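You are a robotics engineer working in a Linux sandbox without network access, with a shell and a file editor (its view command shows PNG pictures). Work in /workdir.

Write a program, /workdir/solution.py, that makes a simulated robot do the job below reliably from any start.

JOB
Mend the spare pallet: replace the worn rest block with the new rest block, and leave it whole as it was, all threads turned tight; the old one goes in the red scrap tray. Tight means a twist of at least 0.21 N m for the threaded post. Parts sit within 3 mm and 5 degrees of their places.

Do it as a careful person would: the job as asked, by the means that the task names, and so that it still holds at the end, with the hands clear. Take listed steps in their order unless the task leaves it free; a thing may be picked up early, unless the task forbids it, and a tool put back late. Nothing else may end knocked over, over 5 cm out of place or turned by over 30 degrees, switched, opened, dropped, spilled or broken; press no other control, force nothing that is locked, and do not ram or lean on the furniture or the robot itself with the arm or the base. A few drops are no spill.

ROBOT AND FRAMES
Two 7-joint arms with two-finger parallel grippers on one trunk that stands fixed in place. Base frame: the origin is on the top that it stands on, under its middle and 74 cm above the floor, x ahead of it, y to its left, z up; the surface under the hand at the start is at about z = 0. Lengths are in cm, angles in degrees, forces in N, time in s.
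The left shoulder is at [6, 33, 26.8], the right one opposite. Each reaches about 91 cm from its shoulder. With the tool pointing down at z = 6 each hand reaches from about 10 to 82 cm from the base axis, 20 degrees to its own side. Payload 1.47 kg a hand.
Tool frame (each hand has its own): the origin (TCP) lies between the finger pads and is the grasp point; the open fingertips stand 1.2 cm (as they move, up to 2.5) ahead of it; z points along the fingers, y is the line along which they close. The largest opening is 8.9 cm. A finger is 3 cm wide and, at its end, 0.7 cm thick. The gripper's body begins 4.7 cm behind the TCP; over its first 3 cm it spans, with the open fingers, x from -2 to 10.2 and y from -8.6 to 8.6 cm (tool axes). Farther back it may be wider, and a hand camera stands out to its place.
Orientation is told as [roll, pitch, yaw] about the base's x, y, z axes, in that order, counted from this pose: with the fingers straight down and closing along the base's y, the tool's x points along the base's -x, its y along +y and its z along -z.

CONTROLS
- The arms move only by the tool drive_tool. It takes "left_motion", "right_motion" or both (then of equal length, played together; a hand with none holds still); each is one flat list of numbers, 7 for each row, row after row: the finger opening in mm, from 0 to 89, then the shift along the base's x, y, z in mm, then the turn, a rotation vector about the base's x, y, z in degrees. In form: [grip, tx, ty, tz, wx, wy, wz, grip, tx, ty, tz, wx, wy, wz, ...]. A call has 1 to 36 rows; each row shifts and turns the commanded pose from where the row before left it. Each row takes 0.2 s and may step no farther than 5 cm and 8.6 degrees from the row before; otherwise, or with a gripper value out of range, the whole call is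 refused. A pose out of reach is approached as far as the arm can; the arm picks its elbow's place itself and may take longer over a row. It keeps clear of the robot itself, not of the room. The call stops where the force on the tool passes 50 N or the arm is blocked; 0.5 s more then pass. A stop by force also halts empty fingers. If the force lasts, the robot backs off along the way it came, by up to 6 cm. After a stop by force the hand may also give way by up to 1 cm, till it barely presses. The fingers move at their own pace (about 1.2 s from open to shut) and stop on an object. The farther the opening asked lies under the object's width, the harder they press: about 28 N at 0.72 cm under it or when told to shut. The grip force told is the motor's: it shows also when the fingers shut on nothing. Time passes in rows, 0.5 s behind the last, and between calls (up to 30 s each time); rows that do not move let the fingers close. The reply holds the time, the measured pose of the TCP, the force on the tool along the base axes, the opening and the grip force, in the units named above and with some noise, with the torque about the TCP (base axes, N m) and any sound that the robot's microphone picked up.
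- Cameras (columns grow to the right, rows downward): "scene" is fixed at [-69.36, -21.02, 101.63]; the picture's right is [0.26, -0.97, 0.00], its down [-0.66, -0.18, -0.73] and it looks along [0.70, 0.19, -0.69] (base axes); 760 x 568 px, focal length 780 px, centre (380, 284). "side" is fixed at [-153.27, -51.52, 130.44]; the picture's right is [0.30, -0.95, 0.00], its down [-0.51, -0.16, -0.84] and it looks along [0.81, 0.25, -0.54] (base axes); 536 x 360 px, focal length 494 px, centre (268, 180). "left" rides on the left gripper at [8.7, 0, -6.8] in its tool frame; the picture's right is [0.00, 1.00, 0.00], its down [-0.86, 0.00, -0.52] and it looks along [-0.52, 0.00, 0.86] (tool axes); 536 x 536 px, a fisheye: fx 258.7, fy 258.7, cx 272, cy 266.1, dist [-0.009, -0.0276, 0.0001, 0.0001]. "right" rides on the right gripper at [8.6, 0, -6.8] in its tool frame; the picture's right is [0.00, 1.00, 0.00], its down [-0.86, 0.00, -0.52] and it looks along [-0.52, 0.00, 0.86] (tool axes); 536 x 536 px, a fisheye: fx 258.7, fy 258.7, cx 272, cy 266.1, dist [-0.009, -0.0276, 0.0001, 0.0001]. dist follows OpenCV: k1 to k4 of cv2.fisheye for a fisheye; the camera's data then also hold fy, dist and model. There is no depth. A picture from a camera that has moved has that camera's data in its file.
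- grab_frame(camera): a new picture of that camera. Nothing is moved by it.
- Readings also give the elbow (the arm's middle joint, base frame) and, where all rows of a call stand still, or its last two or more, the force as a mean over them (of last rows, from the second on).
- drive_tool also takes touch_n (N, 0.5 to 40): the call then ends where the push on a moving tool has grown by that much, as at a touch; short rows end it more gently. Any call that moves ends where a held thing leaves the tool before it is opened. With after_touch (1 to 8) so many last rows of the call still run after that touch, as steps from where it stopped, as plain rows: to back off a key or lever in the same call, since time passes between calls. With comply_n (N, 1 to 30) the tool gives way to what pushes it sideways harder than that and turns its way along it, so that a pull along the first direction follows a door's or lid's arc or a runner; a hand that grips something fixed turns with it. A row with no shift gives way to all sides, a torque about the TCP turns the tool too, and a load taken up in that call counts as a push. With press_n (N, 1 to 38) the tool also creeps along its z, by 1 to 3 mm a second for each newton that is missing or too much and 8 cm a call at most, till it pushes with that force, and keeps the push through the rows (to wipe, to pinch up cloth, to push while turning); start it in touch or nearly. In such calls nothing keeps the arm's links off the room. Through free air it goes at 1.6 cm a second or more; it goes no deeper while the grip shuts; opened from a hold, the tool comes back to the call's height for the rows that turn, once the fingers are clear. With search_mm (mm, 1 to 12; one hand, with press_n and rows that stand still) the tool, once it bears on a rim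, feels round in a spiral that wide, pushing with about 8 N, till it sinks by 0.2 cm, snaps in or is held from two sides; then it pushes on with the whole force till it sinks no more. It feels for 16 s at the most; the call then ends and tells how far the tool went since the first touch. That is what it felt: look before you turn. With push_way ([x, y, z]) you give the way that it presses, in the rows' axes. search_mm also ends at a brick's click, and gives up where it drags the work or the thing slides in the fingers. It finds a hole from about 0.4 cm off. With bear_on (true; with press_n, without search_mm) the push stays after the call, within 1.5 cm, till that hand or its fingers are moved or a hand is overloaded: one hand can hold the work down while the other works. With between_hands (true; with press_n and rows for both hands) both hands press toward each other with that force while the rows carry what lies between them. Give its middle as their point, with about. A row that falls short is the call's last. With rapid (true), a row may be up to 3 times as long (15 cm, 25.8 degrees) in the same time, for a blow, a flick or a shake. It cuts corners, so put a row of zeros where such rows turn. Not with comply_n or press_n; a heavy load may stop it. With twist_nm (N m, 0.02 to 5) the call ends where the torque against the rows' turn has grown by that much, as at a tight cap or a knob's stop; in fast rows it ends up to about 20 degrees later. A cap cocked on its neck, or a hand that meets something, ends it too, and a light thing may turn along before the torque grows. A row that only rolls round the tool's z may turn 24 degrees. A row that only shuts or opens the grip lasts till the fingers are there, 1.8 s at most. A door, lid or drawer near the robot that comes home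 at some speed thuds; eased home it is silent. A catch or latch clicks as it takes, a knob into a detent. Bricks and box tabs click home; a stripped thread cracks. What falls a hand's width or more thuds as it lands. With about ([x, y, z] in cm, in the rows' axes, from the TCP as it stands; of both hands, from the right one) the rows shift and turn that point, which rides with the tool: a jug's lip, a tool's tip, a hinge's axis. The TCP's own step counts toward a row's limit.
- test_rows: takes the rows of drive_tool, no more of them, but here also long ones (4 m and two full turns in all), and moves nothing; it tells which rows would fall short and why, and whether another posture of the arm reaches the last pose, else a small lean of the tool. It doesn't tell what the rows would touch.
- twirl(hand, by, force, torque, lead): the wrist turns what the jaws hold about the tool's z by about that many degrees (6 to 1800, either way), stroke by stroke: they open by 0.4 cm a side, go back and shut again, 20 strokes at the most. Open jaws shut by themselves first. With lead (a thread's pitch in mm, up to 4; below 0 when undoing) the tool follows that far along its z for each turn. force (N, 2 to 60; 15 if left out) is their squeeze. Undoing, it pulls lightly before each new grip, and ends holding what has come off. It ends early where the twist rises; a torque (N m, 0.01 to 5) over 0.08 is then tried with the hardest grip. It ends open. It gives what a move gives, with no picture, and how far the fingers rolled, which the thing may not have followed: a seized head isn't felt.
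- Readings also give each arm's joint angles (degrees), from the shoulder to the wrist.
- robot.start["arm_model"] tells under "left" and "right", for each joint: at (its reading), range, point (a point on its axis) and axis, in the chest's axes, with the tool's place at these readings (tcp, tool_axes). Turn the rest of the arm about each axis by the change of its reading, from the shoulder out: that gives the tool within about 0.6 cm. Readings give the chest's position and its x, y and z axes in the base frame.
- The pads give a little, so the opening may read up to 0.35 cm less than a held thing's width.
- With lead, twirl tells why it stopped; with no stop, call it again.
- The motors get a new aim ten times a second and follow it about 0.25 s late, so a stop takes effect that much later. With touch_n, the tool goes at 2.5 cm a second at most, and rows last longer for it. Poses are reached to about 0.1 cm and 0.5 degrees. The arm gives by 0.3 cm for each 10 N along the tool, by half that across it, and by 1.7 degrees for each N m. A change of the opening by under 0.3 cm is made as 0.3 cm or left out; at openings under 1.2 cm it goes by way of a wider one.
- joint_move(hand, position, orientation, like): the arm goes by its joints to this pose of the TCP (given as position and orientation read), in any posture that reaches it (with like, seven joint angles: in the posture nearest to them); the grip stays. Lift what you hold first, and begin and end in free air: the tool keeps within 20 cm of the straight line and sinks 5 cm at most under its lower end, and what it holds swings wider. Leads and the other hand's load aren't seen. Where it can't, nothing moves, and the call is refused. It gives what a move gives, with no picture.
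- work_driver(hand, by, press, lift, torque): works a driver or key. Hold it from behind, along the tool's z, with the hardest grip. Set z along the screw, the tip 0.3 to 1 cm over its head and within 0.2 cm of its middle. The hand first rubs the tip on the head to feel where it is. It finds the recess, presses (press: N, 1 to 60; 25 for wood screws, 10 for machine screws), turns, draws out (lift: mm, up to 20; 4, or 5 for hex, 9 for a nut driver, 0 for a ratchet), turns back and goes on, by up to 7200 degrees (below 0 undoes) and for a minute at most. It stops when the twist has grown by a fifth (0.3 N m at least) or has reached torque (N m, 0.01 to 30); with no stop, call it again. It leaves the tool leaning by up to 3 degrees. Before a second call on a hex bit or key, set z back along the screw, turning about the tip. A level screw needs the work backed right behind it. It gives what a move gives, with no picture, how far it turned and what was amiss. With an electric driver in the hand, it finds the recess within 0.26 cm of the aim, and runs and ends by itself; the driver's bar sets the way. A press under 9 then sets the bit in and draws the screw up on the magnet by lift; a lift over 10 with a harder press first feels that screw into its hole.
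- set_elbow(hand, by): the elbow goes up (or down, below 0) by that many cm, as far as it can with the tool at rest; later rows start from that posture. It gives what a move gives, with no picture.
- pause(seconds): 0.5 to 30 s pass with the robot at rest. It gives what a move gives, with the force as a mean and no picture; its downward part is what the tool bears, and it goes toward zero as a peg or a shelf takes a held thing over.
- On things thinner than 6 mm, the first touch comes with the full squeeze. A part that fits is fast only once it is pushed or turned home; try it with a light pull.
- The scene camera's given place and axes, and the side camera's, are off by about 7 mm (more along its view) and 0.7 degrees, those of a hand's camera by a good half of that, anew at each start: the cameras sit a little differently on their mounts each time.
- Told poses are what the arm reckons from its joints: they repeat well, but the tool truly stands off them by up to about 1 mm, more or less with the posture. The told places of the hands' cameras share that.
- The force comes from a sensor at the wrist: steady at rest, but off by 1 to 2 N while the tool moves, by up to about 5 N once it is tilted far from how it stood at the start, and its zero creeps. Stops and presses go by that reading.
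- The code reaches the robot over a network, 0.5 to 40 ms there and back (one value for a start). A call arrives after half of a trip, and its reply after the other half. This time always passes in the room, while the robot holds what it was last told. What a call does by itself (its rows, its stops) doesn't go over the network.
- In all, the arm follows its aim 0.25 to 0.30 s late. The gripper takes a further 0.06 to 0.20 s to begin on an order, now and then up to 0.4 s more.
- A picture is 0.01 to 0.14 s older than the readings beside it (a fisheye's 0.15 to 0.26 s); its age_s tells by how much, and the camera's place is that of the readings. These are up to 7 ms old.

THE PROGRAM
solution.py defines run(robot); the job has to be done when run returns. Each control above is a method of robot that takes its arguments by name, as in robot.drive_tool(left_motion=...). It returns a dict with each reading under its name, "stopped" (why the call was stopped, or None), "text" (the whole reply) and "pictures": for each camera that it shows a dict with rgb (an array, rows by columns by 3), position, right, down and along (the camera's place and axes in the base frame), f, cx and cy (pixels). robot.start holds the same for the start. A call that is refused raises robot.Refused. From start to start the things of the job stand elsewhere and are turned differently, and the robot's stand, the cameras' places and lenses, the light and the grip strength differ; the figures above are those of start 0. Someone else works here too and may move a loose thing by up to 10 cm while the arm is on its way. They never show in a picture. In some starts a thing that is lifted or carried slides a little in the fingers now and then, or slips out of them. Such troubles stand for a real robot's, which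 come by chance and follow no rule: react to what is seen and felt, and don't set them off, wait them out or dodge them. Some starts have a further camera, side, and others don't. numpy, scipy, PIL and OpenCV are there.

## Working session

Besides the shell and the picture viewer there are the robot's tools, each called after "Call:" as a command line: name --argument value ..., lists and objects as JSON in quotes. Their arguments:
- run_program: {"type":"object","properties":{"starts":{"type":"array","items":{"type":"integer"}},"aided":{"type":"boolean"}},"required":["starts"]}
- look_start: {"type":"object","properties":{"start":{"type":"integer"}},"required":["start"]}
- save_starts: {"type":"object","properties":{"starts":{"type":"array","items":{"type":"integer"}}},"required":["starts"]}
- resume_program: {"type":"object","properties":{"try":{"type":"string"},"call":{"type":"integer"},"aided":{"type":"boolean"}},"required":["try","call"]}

Start 0 reads:
t: 0.0
left_position: [36.9, 47.86, 35.89]
left_orientation: [0.0, 0.0, 0.0]
left_force: [0.0, 0.0, 0.0]
left_wrist_torque: [0.0, 0.0, 0.0]
left_gripper_width: 8.88
left_gripper_force: 0.0
left_joint angles: [-45.8, -27.0, 15.1, 120.1, 6.8, 86.1, 147.2]
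left_elbow: [0.9, 25.69, 55.19]
right_position: [32.7, -32.95, 35.68]
right_orientation: [0.0, 0.0, 0.0]
right_force: [0.0, 0.0, 0.0]
right_wrist_torque: [0.0, 0.0, 0.0]
right_gripper_width: 8.88
right_gripper_force: 0.3
right_joint angles: [60.4, -54.8, -32.7, 128.3, -26.6, 100.5, -145.2]
right_elbow: [-2.12, -53.0, 47.31]
chest position: [-0.01, -0.0, 26.81]
chest axes: [[1.0, 0.0, 0.0], [0.0, 1.0, 0.0], [0.0, 0.0, 1.0]]
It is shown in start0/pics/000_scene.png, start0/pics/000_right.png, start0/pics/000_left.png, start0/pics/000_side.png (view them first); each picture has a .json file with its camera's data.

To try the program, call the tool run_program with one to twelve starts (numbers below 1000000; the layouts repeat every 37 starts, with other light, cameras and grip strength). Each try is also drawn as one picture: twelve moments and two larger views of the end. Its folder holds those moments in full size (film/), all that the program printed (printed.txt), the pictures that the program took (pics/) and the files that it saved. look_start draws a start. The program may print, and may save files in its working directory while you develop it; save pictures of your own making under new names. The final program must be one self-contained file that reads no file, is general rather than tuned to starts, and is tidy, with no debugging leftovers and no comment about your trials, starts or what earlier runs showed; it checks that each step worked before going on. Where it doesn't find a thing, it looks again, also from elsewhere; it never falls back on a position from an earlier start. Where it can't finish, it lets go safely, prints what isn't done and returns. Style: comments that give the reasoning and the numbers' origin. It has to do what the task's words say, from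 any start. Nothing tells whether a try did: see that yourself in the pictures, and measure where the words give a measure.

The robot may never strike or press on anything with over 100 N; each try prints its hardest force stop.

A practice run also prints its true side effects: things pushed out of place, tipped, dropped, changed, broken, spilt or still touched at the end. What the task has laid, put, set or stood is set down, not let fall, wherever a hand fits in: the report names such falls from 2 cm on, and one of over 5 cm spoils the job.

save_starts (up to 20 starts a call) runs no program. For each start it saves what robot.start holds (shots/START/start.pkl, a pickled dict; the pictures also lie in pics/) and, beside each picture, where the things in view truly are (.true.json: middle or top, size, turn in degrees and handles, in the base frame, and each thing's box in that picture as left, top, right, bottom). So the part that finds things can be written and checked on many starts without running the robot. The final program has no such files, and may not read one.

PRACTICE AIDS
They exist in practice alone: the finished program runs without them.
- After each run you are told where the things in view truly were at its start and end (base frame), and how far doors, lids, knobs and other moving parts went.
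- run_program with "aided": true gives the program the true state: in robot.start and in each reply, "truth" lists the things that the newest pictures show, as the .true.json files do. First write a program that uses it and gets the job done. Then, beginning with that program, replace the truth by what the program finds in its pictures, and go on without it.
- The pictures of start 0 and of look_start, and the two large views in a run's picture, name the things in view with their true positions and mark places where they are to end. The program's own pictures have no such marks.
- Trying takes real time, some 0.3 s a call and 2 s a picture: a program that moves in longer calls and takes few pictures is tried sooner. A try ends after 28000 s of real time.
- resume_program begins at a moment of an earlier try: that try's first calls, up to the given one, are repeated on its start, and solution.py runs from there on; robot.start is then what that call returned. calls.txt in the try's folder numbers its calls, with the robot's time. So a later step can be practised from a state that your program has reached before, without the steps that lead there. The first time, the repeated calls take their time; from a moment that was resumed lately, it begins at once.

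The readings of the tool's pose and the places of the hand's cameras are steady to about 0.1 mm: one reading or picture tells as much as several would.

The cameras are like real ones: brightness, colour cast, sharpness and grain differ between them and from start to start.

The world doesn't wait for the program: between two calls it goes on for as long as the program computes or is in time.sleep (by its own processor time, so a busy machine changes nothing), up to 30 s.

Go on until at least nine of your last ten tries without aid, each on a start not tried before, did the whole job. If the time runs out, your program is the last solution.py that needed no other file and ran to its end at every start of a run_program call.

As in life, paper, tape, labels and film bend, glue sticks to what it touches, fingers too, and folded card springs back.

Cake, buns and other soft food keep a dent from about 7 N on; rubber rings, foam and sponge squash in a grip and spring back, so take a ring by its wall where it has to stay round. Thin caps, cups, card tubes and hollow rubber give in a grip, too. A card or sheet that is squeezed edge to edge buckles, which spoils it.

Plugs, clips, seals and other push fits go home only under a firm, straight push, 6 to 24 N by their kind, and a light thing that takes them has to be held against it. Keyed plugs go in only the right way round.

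```bash
cd /workdir; ls -laR . | head -50; cat start0/pics/*.json; nproc; python3 -c "import cv2, scipy, numpy; print(cv2.__version__, scipy.__version__, numpy.__version__)"
```

```text
.:
total 16
drwxr-xr-x  4 agent agent 4096 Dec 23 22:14 .
drwxr-xr-x 22 root  root  4096 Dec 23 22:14 ..
drwxr-xr-x  2 agent agent 4096 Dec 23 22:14 pics
drwxr-xr-x  3 agent agent 4096 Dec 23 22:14 start0

./pics:
total 8
drwxr-xr-x 2 agent agent 4096 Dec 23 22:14 .
drwxr-xr-x 4 agent agent 4096 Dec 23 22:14 ..

./start0:
total 12
drwxr-xr-x 3 agent agent 4096 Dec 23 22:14 .
drwxr-xr-x 4 agent agent 4096 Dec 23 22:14 ..
drwxr-xr-x 2 agent agent 4096 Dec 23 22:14 pics

./start0/pics:
total 1668
drwxr-xr-x 2 agent agent   4096 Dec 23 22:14 .
drwxr-xr-x 3 agent agent   4096 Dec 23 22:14 ..
-rw-r--r-- 1 agent agent    268 Jan  1  1970 000_left.json
-rw-r--r-- 1 agent agent 399376 Jan  1  1970 000_left.png
-rw-r--r-- 1 agent agent    269 Jan  1  1970 000_right.json
-rw-r--r-- 1 agent agent 342614 Jan  1  1970 000_right.png
-rw-r--r-- 1 agent agent    198 Jan  1  1970 000_scene.json
-rw-r--r-- 1 agent agent 640938 Jan  1  1970 000_scene.png
-rw-r--r-- 1 agent agent    198 Jan  1  1970 000_side.json
-rw-r--r-- 1 agent agent 293808 Jan  1  1970 000_side.png
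{"position": [28.31, 47.67, 42.68], "right": [-0.0011, 1.0, -0.0008], "down": [0.8553, 0.0013, 0.518], "along": [0.518, -0.0001, -0.8553], "f": 258.7, "cx": 272.0, "cy": 266.1, "fy": 258.7, "dist": [-0.009, -0.0276, 0.0001, 0.0001], "model": "fisheye", "age_s": 0.174}{"position": [24.07, -32.98, 42.39], "right": [-0.0016, 1.0, -0.0003], "down": [0.8557, 0.0016, 0.5174], "along": [0.5174, 0.0005, -0.8557], "f": 258.7, "cx": 272.0, "cy": 266.1, "fy": 258.7, "dist": [-0.009, -0.0276, 0.0001, 0.0001], "model": "fisheye", "age_s": 0.18}{"position": [-69.36, -21.02, 101.63], "right": [0.2591, -0.9658, 0.0], "down": [-0.6627, -0.1778, -0.7275], "along": [0.7026, 0.1885, -0.6861], "f": 780.3, "cx": 380.0, "cy": 284.0, "age_s": 0.107}{"position": [-153.27, -51.52, 130.44], "right": [0.2975, -0.9547, 0.0], "down": [-0.5123, -0.1596, -0.8438], "along": [0.8056, 0.251, -0.5366], "f": 494.5, "cx": 268.0, "cy": 180.0, "age_s": 0.108}2
4.12.0 1.16.1 2.3.5
```

View /workdir/start0/pics/000_scene.png

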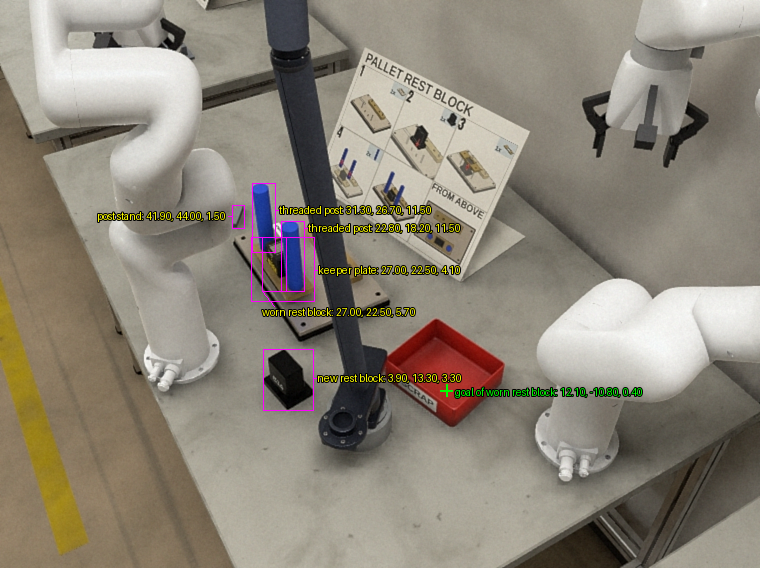

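View /workdir/start0/pics/000_right.png

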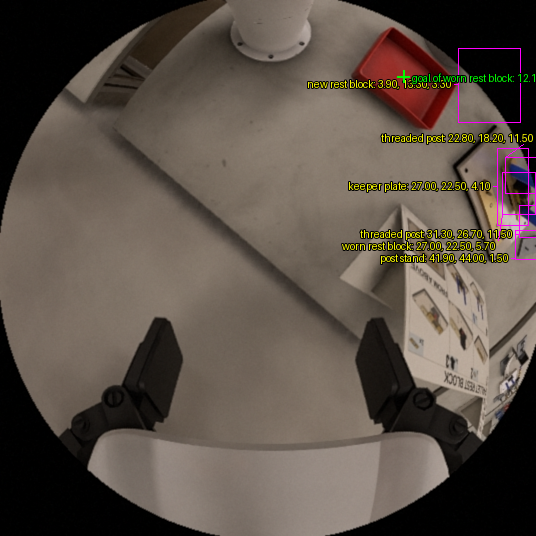

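View /workdir/start0/pics/000_left.png

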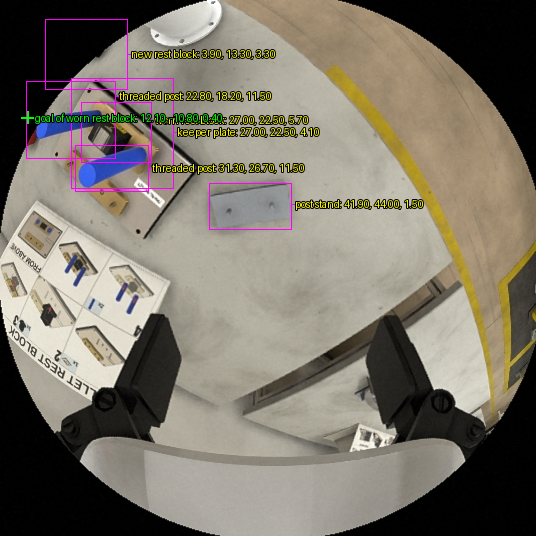

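View /workdir/start0/pics/000_side.png

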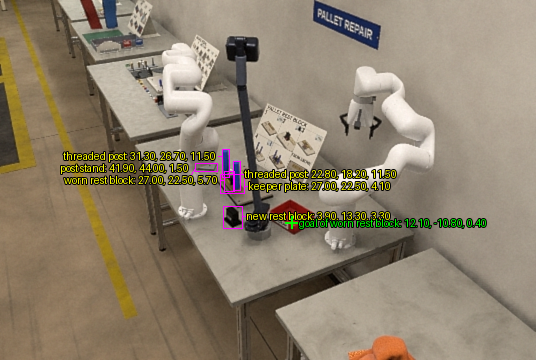

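Call:
save_starts --starts '[0,1,2,3,4,5,6,7,8,9,10,11,12,13,14,15,16,17,18,19]'

```text
shots/0: start.pkl, pics/000_scene.true.json, pics/000_right.true.json, pics/000_left.true.json, pics/000_side.true.json
shots/1: start.pkl, pics/000_scene.true.json, pics/000_right.true.json, pics/000_left.true.json, pics/000_side.true.json
shots/2: start.pkl, pics/000_scene.true.json, pics/000_right.true.json, pics/000_left.true.json, pics/000_side.true.json
shots/3: start.pkl, pics/000_scene.true.json, pics/000_right.true.json, pics/000_left.true.json, pics/000_side.true.json
shots/4: start.pkl, pics/000_scene.true.json, pics/000_right.true.json, pics/000_left.true.json, pics/000_side.true.json
shots/5: start.pkl, pics/000_scene.true.json, pics/000_right.true.json, pics/000_left.true.json, pics/000_side.true.json
shots/6: start.pkl, pics/000_scene.true.json, pics/000_right.true.json, pics/000_left.true.json, pics/000_side.true.json
shots/7: start.pkl, pics/000_scene.true.json, pics/000_right.true.json, pics/000_left.true.json, pics/000_side.true.json
shots/8: start.pkl, pics/000_scene.true.json, pics/000_right.true.json, pics/000_left.true.json, pics/000_side.true.json
shots/9: start.pkl, pics/000_scene.true.json, pics/000_right.true.json, pics/000_left.true.json, pics/000_side.true.json
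shots/10: start.pkl, pics/000_scene.true.json, pics/000_right.true.json, pics/000_left.true.json, pics/000_side.true.json
shots/11: start.pkl, pics/000_scene.true.json, pics/000_right.true.json, pics/000_left.true.json, pics/000_side.true.json
shots/12: start.pkl, pics/000_scene.true.json, pics/000_right.true.json, pics/000_left.true.json, pics/000_side.true.json
shots/13: start.pkl, pics/000_scene.true.json, pics/000_right.true.json, pics/000_left.true.json, pics/000_side.true.json
shots/14: start.pkl, pics/000_scene.true.json, pics/000_right.true.json, pics/000_left.true.json, pics/000_side.true.json
shots/15: start.pkl, pics/000_scene.true.json, pics/000_right.true.json, pics/000_left.true.json, pics/000_side.true.json
shots/16: start.pkl, pics/000_scene.true.json, pics/000_right.true.json, pics/000_left.true.json, pics/000_side.true.json
shots/17: start.pkl, pics/000_scene.true.json, pics/000_right.true.json, pics/000_left.true.json, pics/000_side.true.json
shots/18: start.pkl, pics/000_scene.true.json, pics/000_right.true.json, pics/000_left.true.json, pics/000_side.true.json
shots/19: start.pkl, pics/000_scene.true.json, pics/000_right.true.json, pics/000_left.true.json, pics/000_side.true.json
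```

Call:
save_starts --starts '[20,21,22,23,24,25,26,27,28,29,30,31,32,33,34,35,36]'

```text
shots/20: start.pkl, pics/000_scene.true.json, pics/000_right.true.json, pics/000_left.true.json, pics/000_side.true.json
shots/21: start.pkl, pics/000_scene.true.json, pics/000_right.true.json, pics/000_left.true.json, pics/000_side.true.json
shots/22: start.pkl, pics/000_scene.true.json, pics/000_right.true.json, pics/000_left.true.json, pics/000_side.true.json
shots/23: start.pkl, pics/000_scene.true.json, pics/000_right.true.json, pics/000_left.true.json, pics/000_side.true.json
shots/24: start.pkl, pics/000_scene.true.json, pics/000_right.true.json, pics/000_left.true.json, pics/000_side.true.json
shots/25: start.pkl, pics/000_scene.true.json, pics/000_right.true.json, pics/000_left.true.json, pics/000_side.true.json
shots/26: start.pkl, pics/000_scene.true.json, pics/000_right.true.json, pics/000_left.true.json, pics/000_side.true.json
shots/27: start.pkl, pics/000_scene.true.json, pics/000_right.true.json, pics/000_left.true.json, pics/000_side.true.json
shots/28: start.pkl, pics/000_scene.true.json, pics/000_right.true.json, pics/000_left.true.json, pics/000_side.true.json
shots/29: start.pkl, pics/000_scene.true.json, pics/000_right.true.json, pics/000_left.true.json, pics/000_side.true.json
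shots/30: start.pkl, pics/000_scene.true.json, pics/000_right.true.json, pics/000_left.true.json, pics/000_side.true.json
shots/31: start.pkl, pics/000_scene.true.json, pics/000_right.true.json, pics/000_left.true.json, pics/000_side.true.json
shots/32: start.pkl, pics/000_scene.true.json, pics/000_right.true.json, pics/000_left.true.json, pics/000_side.true.json
shots/33: start.pkl, pics/000_scene.true.json, pics/000_right.true.json, pics/000_left.true.json, pics/000_side.true.json
shots/34: start.pkl, pics/000_scene.true.json, pics/000_right.true.json, pics/000_left.true.json, pics/000_side.true.json
shots/35: start.pkl, pics/000_scene.true.json, pics/000_right.true.json, pics/000_left.true.json, pics/000_side.true.json
shots/36: start.pkl, pics/000_scene.true.json, pics/000_right.true.json, pics/000_left.true.json, pics/000_side.true.json
```

```bash
cd /workdir; ls -R shots/0 shots/1; cat shots/0/pics/000_scene.true.json; echo; cat shots/0/pics/000_left.true.json; python3 -c "
import pickle
s=pickle.load(open('shots/0/start.pkl','rb'))
for k,v in s.items():
    if k!='pictures': print(k, v)
print({k:{kk:(vv if kk!='rgb' else vv.shape) for kk,vv in v.items()} for k,v in s['pictures'].items()})
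"
```

```text
shots/0:
pics
start.pkl

shots/0/pics:
000_left.json
000_left.png
000_left.true.json
000_right.json
000_right.png
000_right.true.json
000_scene.json
000_scene.png
000_scene.true.json
000_side.json
000_side.png
000_side.true.json

shots/1:
pics
start.pkl

shots/1/pics:
000_left.json
000_left.png
000_left.true.json
000_right.json
000_right.png
000_right.true.json
000_scene.json
000_scene.png
000_scene.true.json
000_side.json
000_side.png
000_side.true.json
{"time_s": 0.0, "things": [{"name": "new rest block", "centre": [3.9, 13.3, 3.3], "size": [7.2, 5.2, 6.6], "yaw": -126.0, "tilt": 0, "foot_top_z": [0.0, 6.6], "box": [263, 349, 313, 410]}, {"name": "keeper plate", "centre": [27.0, 22.5, 4.1], "size": [16.0, 5.4, 1.0], "yaw": -135.0, "tilt": 0, "foot_top_z": [3.6, 4.6], "box": [251, 237, 314, 301]}, {"name": "threaded post", "centre": [31.3, 26.7, 11.5], "size": [3.0, 3.0, 13.7], "yaw": -135.0, "tilt": 0, "foot_top_z": [4.7, 18.4], "box": [252, 183, 275, 252]}, {"name": "threaded post", "centre": [22.8, 18.2, 11.5], "size": [3.0, 3.0, 13.7], "yaw": -135.0, "tilt": 0, "foot_top_z": [4.7, 18.4], "box": [281, 221, 304, 291]}, {"name": "worn rest block", "centre": [27.0, 22.5, 5.7], "size": [7.2, 5.2, 6.6], "yaw": -135.0, "tilt": 0, "foot_top_z": [2.4, 9.0], "box": [262, 237, 286, 291]}, {"name": "red scrap tray", "top": [12.1, -10.8, 0.4], "size": [14.4, 12.4], "yaw": -119.0}, {"name": "post stand", "centre": [41.9, 44.0, 1.5], "size": [6.0, 13.0, 3.0], "yaw": -171.0, "tilt": 0, "foot_top_z": [0.0, 3.0], "box": [232, 205, 244, 228]}]}
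{"time_s": 0.0, "things": [{"name": "new rest block", "centre": [3.9, 13.3, 3.3], "size": [7.2, 5.2, 6.6], "yaw": -126.0, "tilt": 0, "foot_top_z": [0.0, 6.6], "box": [45, 19, 127, 89]}, {"name": "keeper plate", "centre": [27.0, 22.5, 4.1], "size": [16.0, 5.4, 1.0], "yaw": -135.0, "tilt": 0, "foot_top_z": [3.6, 4.6], "box": [71, 78, 173, 188]}, {"name": "threaded post", "centre": [31.3, 26.7, 11.5], "size": [3.0, 3.0, 13.7], "yaw": -135.0, "tilt": 0, "foot_top_z": [4.7, 18.4], "box": [75, 145, 148, 191]}, {"name": "threaded post", "centre": [22.8, 18.2, 11.5], "size": [3.0, 3.0, 13.7], "yaw": -135.0, "tilt": 0, "foot_top_z": [4.7, 18.4], "box": [26, 81, 115, 158]}, {"name": "worn rest block", "centre": [27.0, 22.5, 5.7], "size": [7.2, 5.2, 6.6], "yaw": -135.0, "tilt": 0, "foot_top_z": [2.4, 9.0], "box": [81, 102, 151, 162]}, {"name": "red scrap tray", "top": [12.1, -10.8, 0.4], "size": [14.4, 12.4], "yaw": -119.0}, {"name": "post stand", "centre": [41.9, 44.0, 1.5], "size": [6.0, 13.0, 3.0], "yaw": -171.0, "tilt": 0, "foot_top_z": [0.0, 3.0], "box": [209, 183, 291, 229]}]}stopped None
text t: 0.0
left_position: [36.9, 47.86, 35.89]
left_orientation: [0.0, 0.0, 0.0]
left_force: [0.0, 0.0, 0.0]
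left_wrist_torque: [0.0, 0.0, 0.0]
left_gripper_width: 8.88
left_gripper_force: 0.0
left_joint angles: [-45.8, -27.0, 15.1, 120.1, 6.8, 86.1, 147.2]
left_elbow: [0.9, 25.69, 55.19]
right_position: [32.7, -32.95, 35.68]
right_orientation: [0.0, 0.0, 0.0]
right_force: [0.0, 0.0, 0.0]
right_wrist_torque: [0.0, 0.0, 0.0]
right_gripper_width: 8.88
right_gripper_force: 0.3
right_joint angles: [60.4, -54.8, -32.7, 128.3, -26.6, 100.5, -145.2]
right_elbow: [-2.12, -53.0, 47.31]
chest position: [-0.01, -0.0, 26.81]
chest axes: [[1.0, 0.0, 0.0], [0.0, 1.0, 0.0], [0.0, 0.0, 1.0]]
t 0.0
left_position [36.9, 47.86, 35.89]
left_orientation [0.0, 0.0, 0.0]
left_force [0.0, 0.0, 0.0]
left_wrist_torque [0.0, 0.0, 0.0]
left_gripper_width 8.88
left_gripper_force 0.0
left_joint angles [-45.8, -27.0, 15.1, 120.1, 6.8, 86.1, 147.2]
left_elbow [0.9, 25.69, 55.19]
right_position [32.7, -32.95, 35.68]
right_orientation [0.0, 0.0, 0.0]
right_force [0.0, 0.0, 0.0]
right_wrist_torque [0.0, 0.0, 0.0]
right_gripper_width 8.88
right_gripper_force 0.3
right_joint angles [60.4, -54.8, -32.7, 128.3, -26.6, 100.5, -145.2]
right_elbow [-2.12, -53.0, 47.31]
chest position [-0.01, -0.0, 26.81]
chest axes [[1.0, 0.0, 0.0], [0.0, 1.0, 0.0], [0.0, 0.0, 1.0]]
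arm_model {'left': {'at': [-45.83, -27.02, 15.09, 120.13, 6.82, 86.12, 147.22], 'range': [[-175.0, 175.0], [-116.0, 118.0], [-175.0, 175.0], [-3.0, 181.0], [-175.0, 175.0], [-95.0, 178.0], [-175.0, 175.0]], 'point': [[6.0, 33.0, 0.0], [6.0, 33.0, 0.0], [-3.28, 23.45, 26.1], [0.85, 25.74, 28.41], [30.51, 43.75, 33.77], [30.51, 43.75, 33.77], [36.9, 47.87, 24.07]], 'axis': [[0.0, 0.0, -1.0], [-0.7173, 0.6968, 0.0], [0.3166, 0.3259, -0.8908], [-0.531, 0.8391, 0.1183], [-0.8387, -0.5403, 0.0677], [-0.5416, 0.8406, -0.0002], [-0.0002, 0.0001, 1.0]], 'slides': [False, False, False, False, False, False, False], 'tcp': [36.91, 47.87, 9.09], 'tool_axes': [[-1.0, -0.0003, -0.0002], [-0.0003, 1.0, -0.0001], [0.0002, -0.0001, -1.0]]}, 'right': {'at': [60.36, -54.82, -32.67, 128.31, -26.63, 100.52, -145.18], 'range': [[-175.0, 175.0], [-116.0, 118.0], [-175.0, 175.0], [-3.0, 181.0], [-175.0, 175.0], [-95.0, 178.0], [-175.0, 175.0]], 'point': [[6.0, -33.0, 0.0], [6.0, -33.0, 0.0], [-5.84, -53.82, 16.89], [-2.12, -53.0, 20.5], [26.46, -37.34, 33.56], [26.46, -37.34, 33.56], [32.7, -32.99, 23.87]], 'axis': [[0.0, 0.0, 1.0], [-0.8692, 0.4945, 0.0], [-0.4042, -0.7104, 0.5762], [-0.578, 0.6866, 0.4411], [0.8068, 0.5618, 0.1827], [-0.5715, 0.8206, 0.0005], [-0.0002, 0.0005, -1.0]], 'slides': [False, False, False, False, False, False, False], 'tcp': [32.69, -32.98, 8.89], 'tool_axes': [[-1.0, -0.0006, 0.0002], [-0.0006, 1.0, 0.0005], [-0.0002, 0.0005, -1.0]]}}
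{'scene': {'position': array([-69.36, -21.02, 101.63]), 'right': array([ 0.2591, -0.9658,  0.    ]), 'down': array([-0.6627, -0.1778, -0.7275]), 'along': array([ 0.7026,  0.1885, -0.6861]), 'f': 780.3, 'cx': 380.0, 'cy': 284.0, 'age_s': 0.107, 'rgb': (568, 760, 3)}, 'right': {'position': array([ 24.07, -32.98,  42.39]), 'right': array([-1.6e-03,  1.0e+00, -3.0e-04]), 'down': array([0.8557, 0.0016, 0.5174]), 'along': array([ 5.174e-01,  5.000e-04, -8.557e-01]), 'f': 258.7, 'cx': 272.0, 'cy': 266.1, 'fy': 258.7, 'dist': array([-0.009 , -0.0276,  0.0001,  0.0001]), 'model': 'fisheye', 'age_s': 0.18, 'rgb': (536, 536, 3)}, 'left': {'position': array([28.31, 47.67, 42.68]), 'right': array([-1.1e-03,  1.0e+00, -8.0e-04]), 'down': array([0.8553, 0.0013, 0.518 ]), 'along': array([ 5.180e-01, -1.000e-04, -8.553e-01]), 'f': 258.7, 'cx': 272.0, 'cy': 266.1, 'fy': 258.7, 'dist': array([-0.009 , -0.0276,  0.0001,  0.0001]), 'model': 'fisheye', 'age_s': 0.174, 'rgb': (536, 536, 3)}, 'side': {'position': array([-153.27,  -51.52,  130.44]), 'right': array([ 0.2975, -0.9547,  0.    ]), 'down': array([-0.5123, -0.1596, -0.8438]), 'along': array([ 0.8056,  0.251 , -0.5366]), 'f': 494.5, 'cx': 268.0, 'cy': 180.0, 'age_s': 0.108, 'rgb': (360, 536, 3)}}
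```

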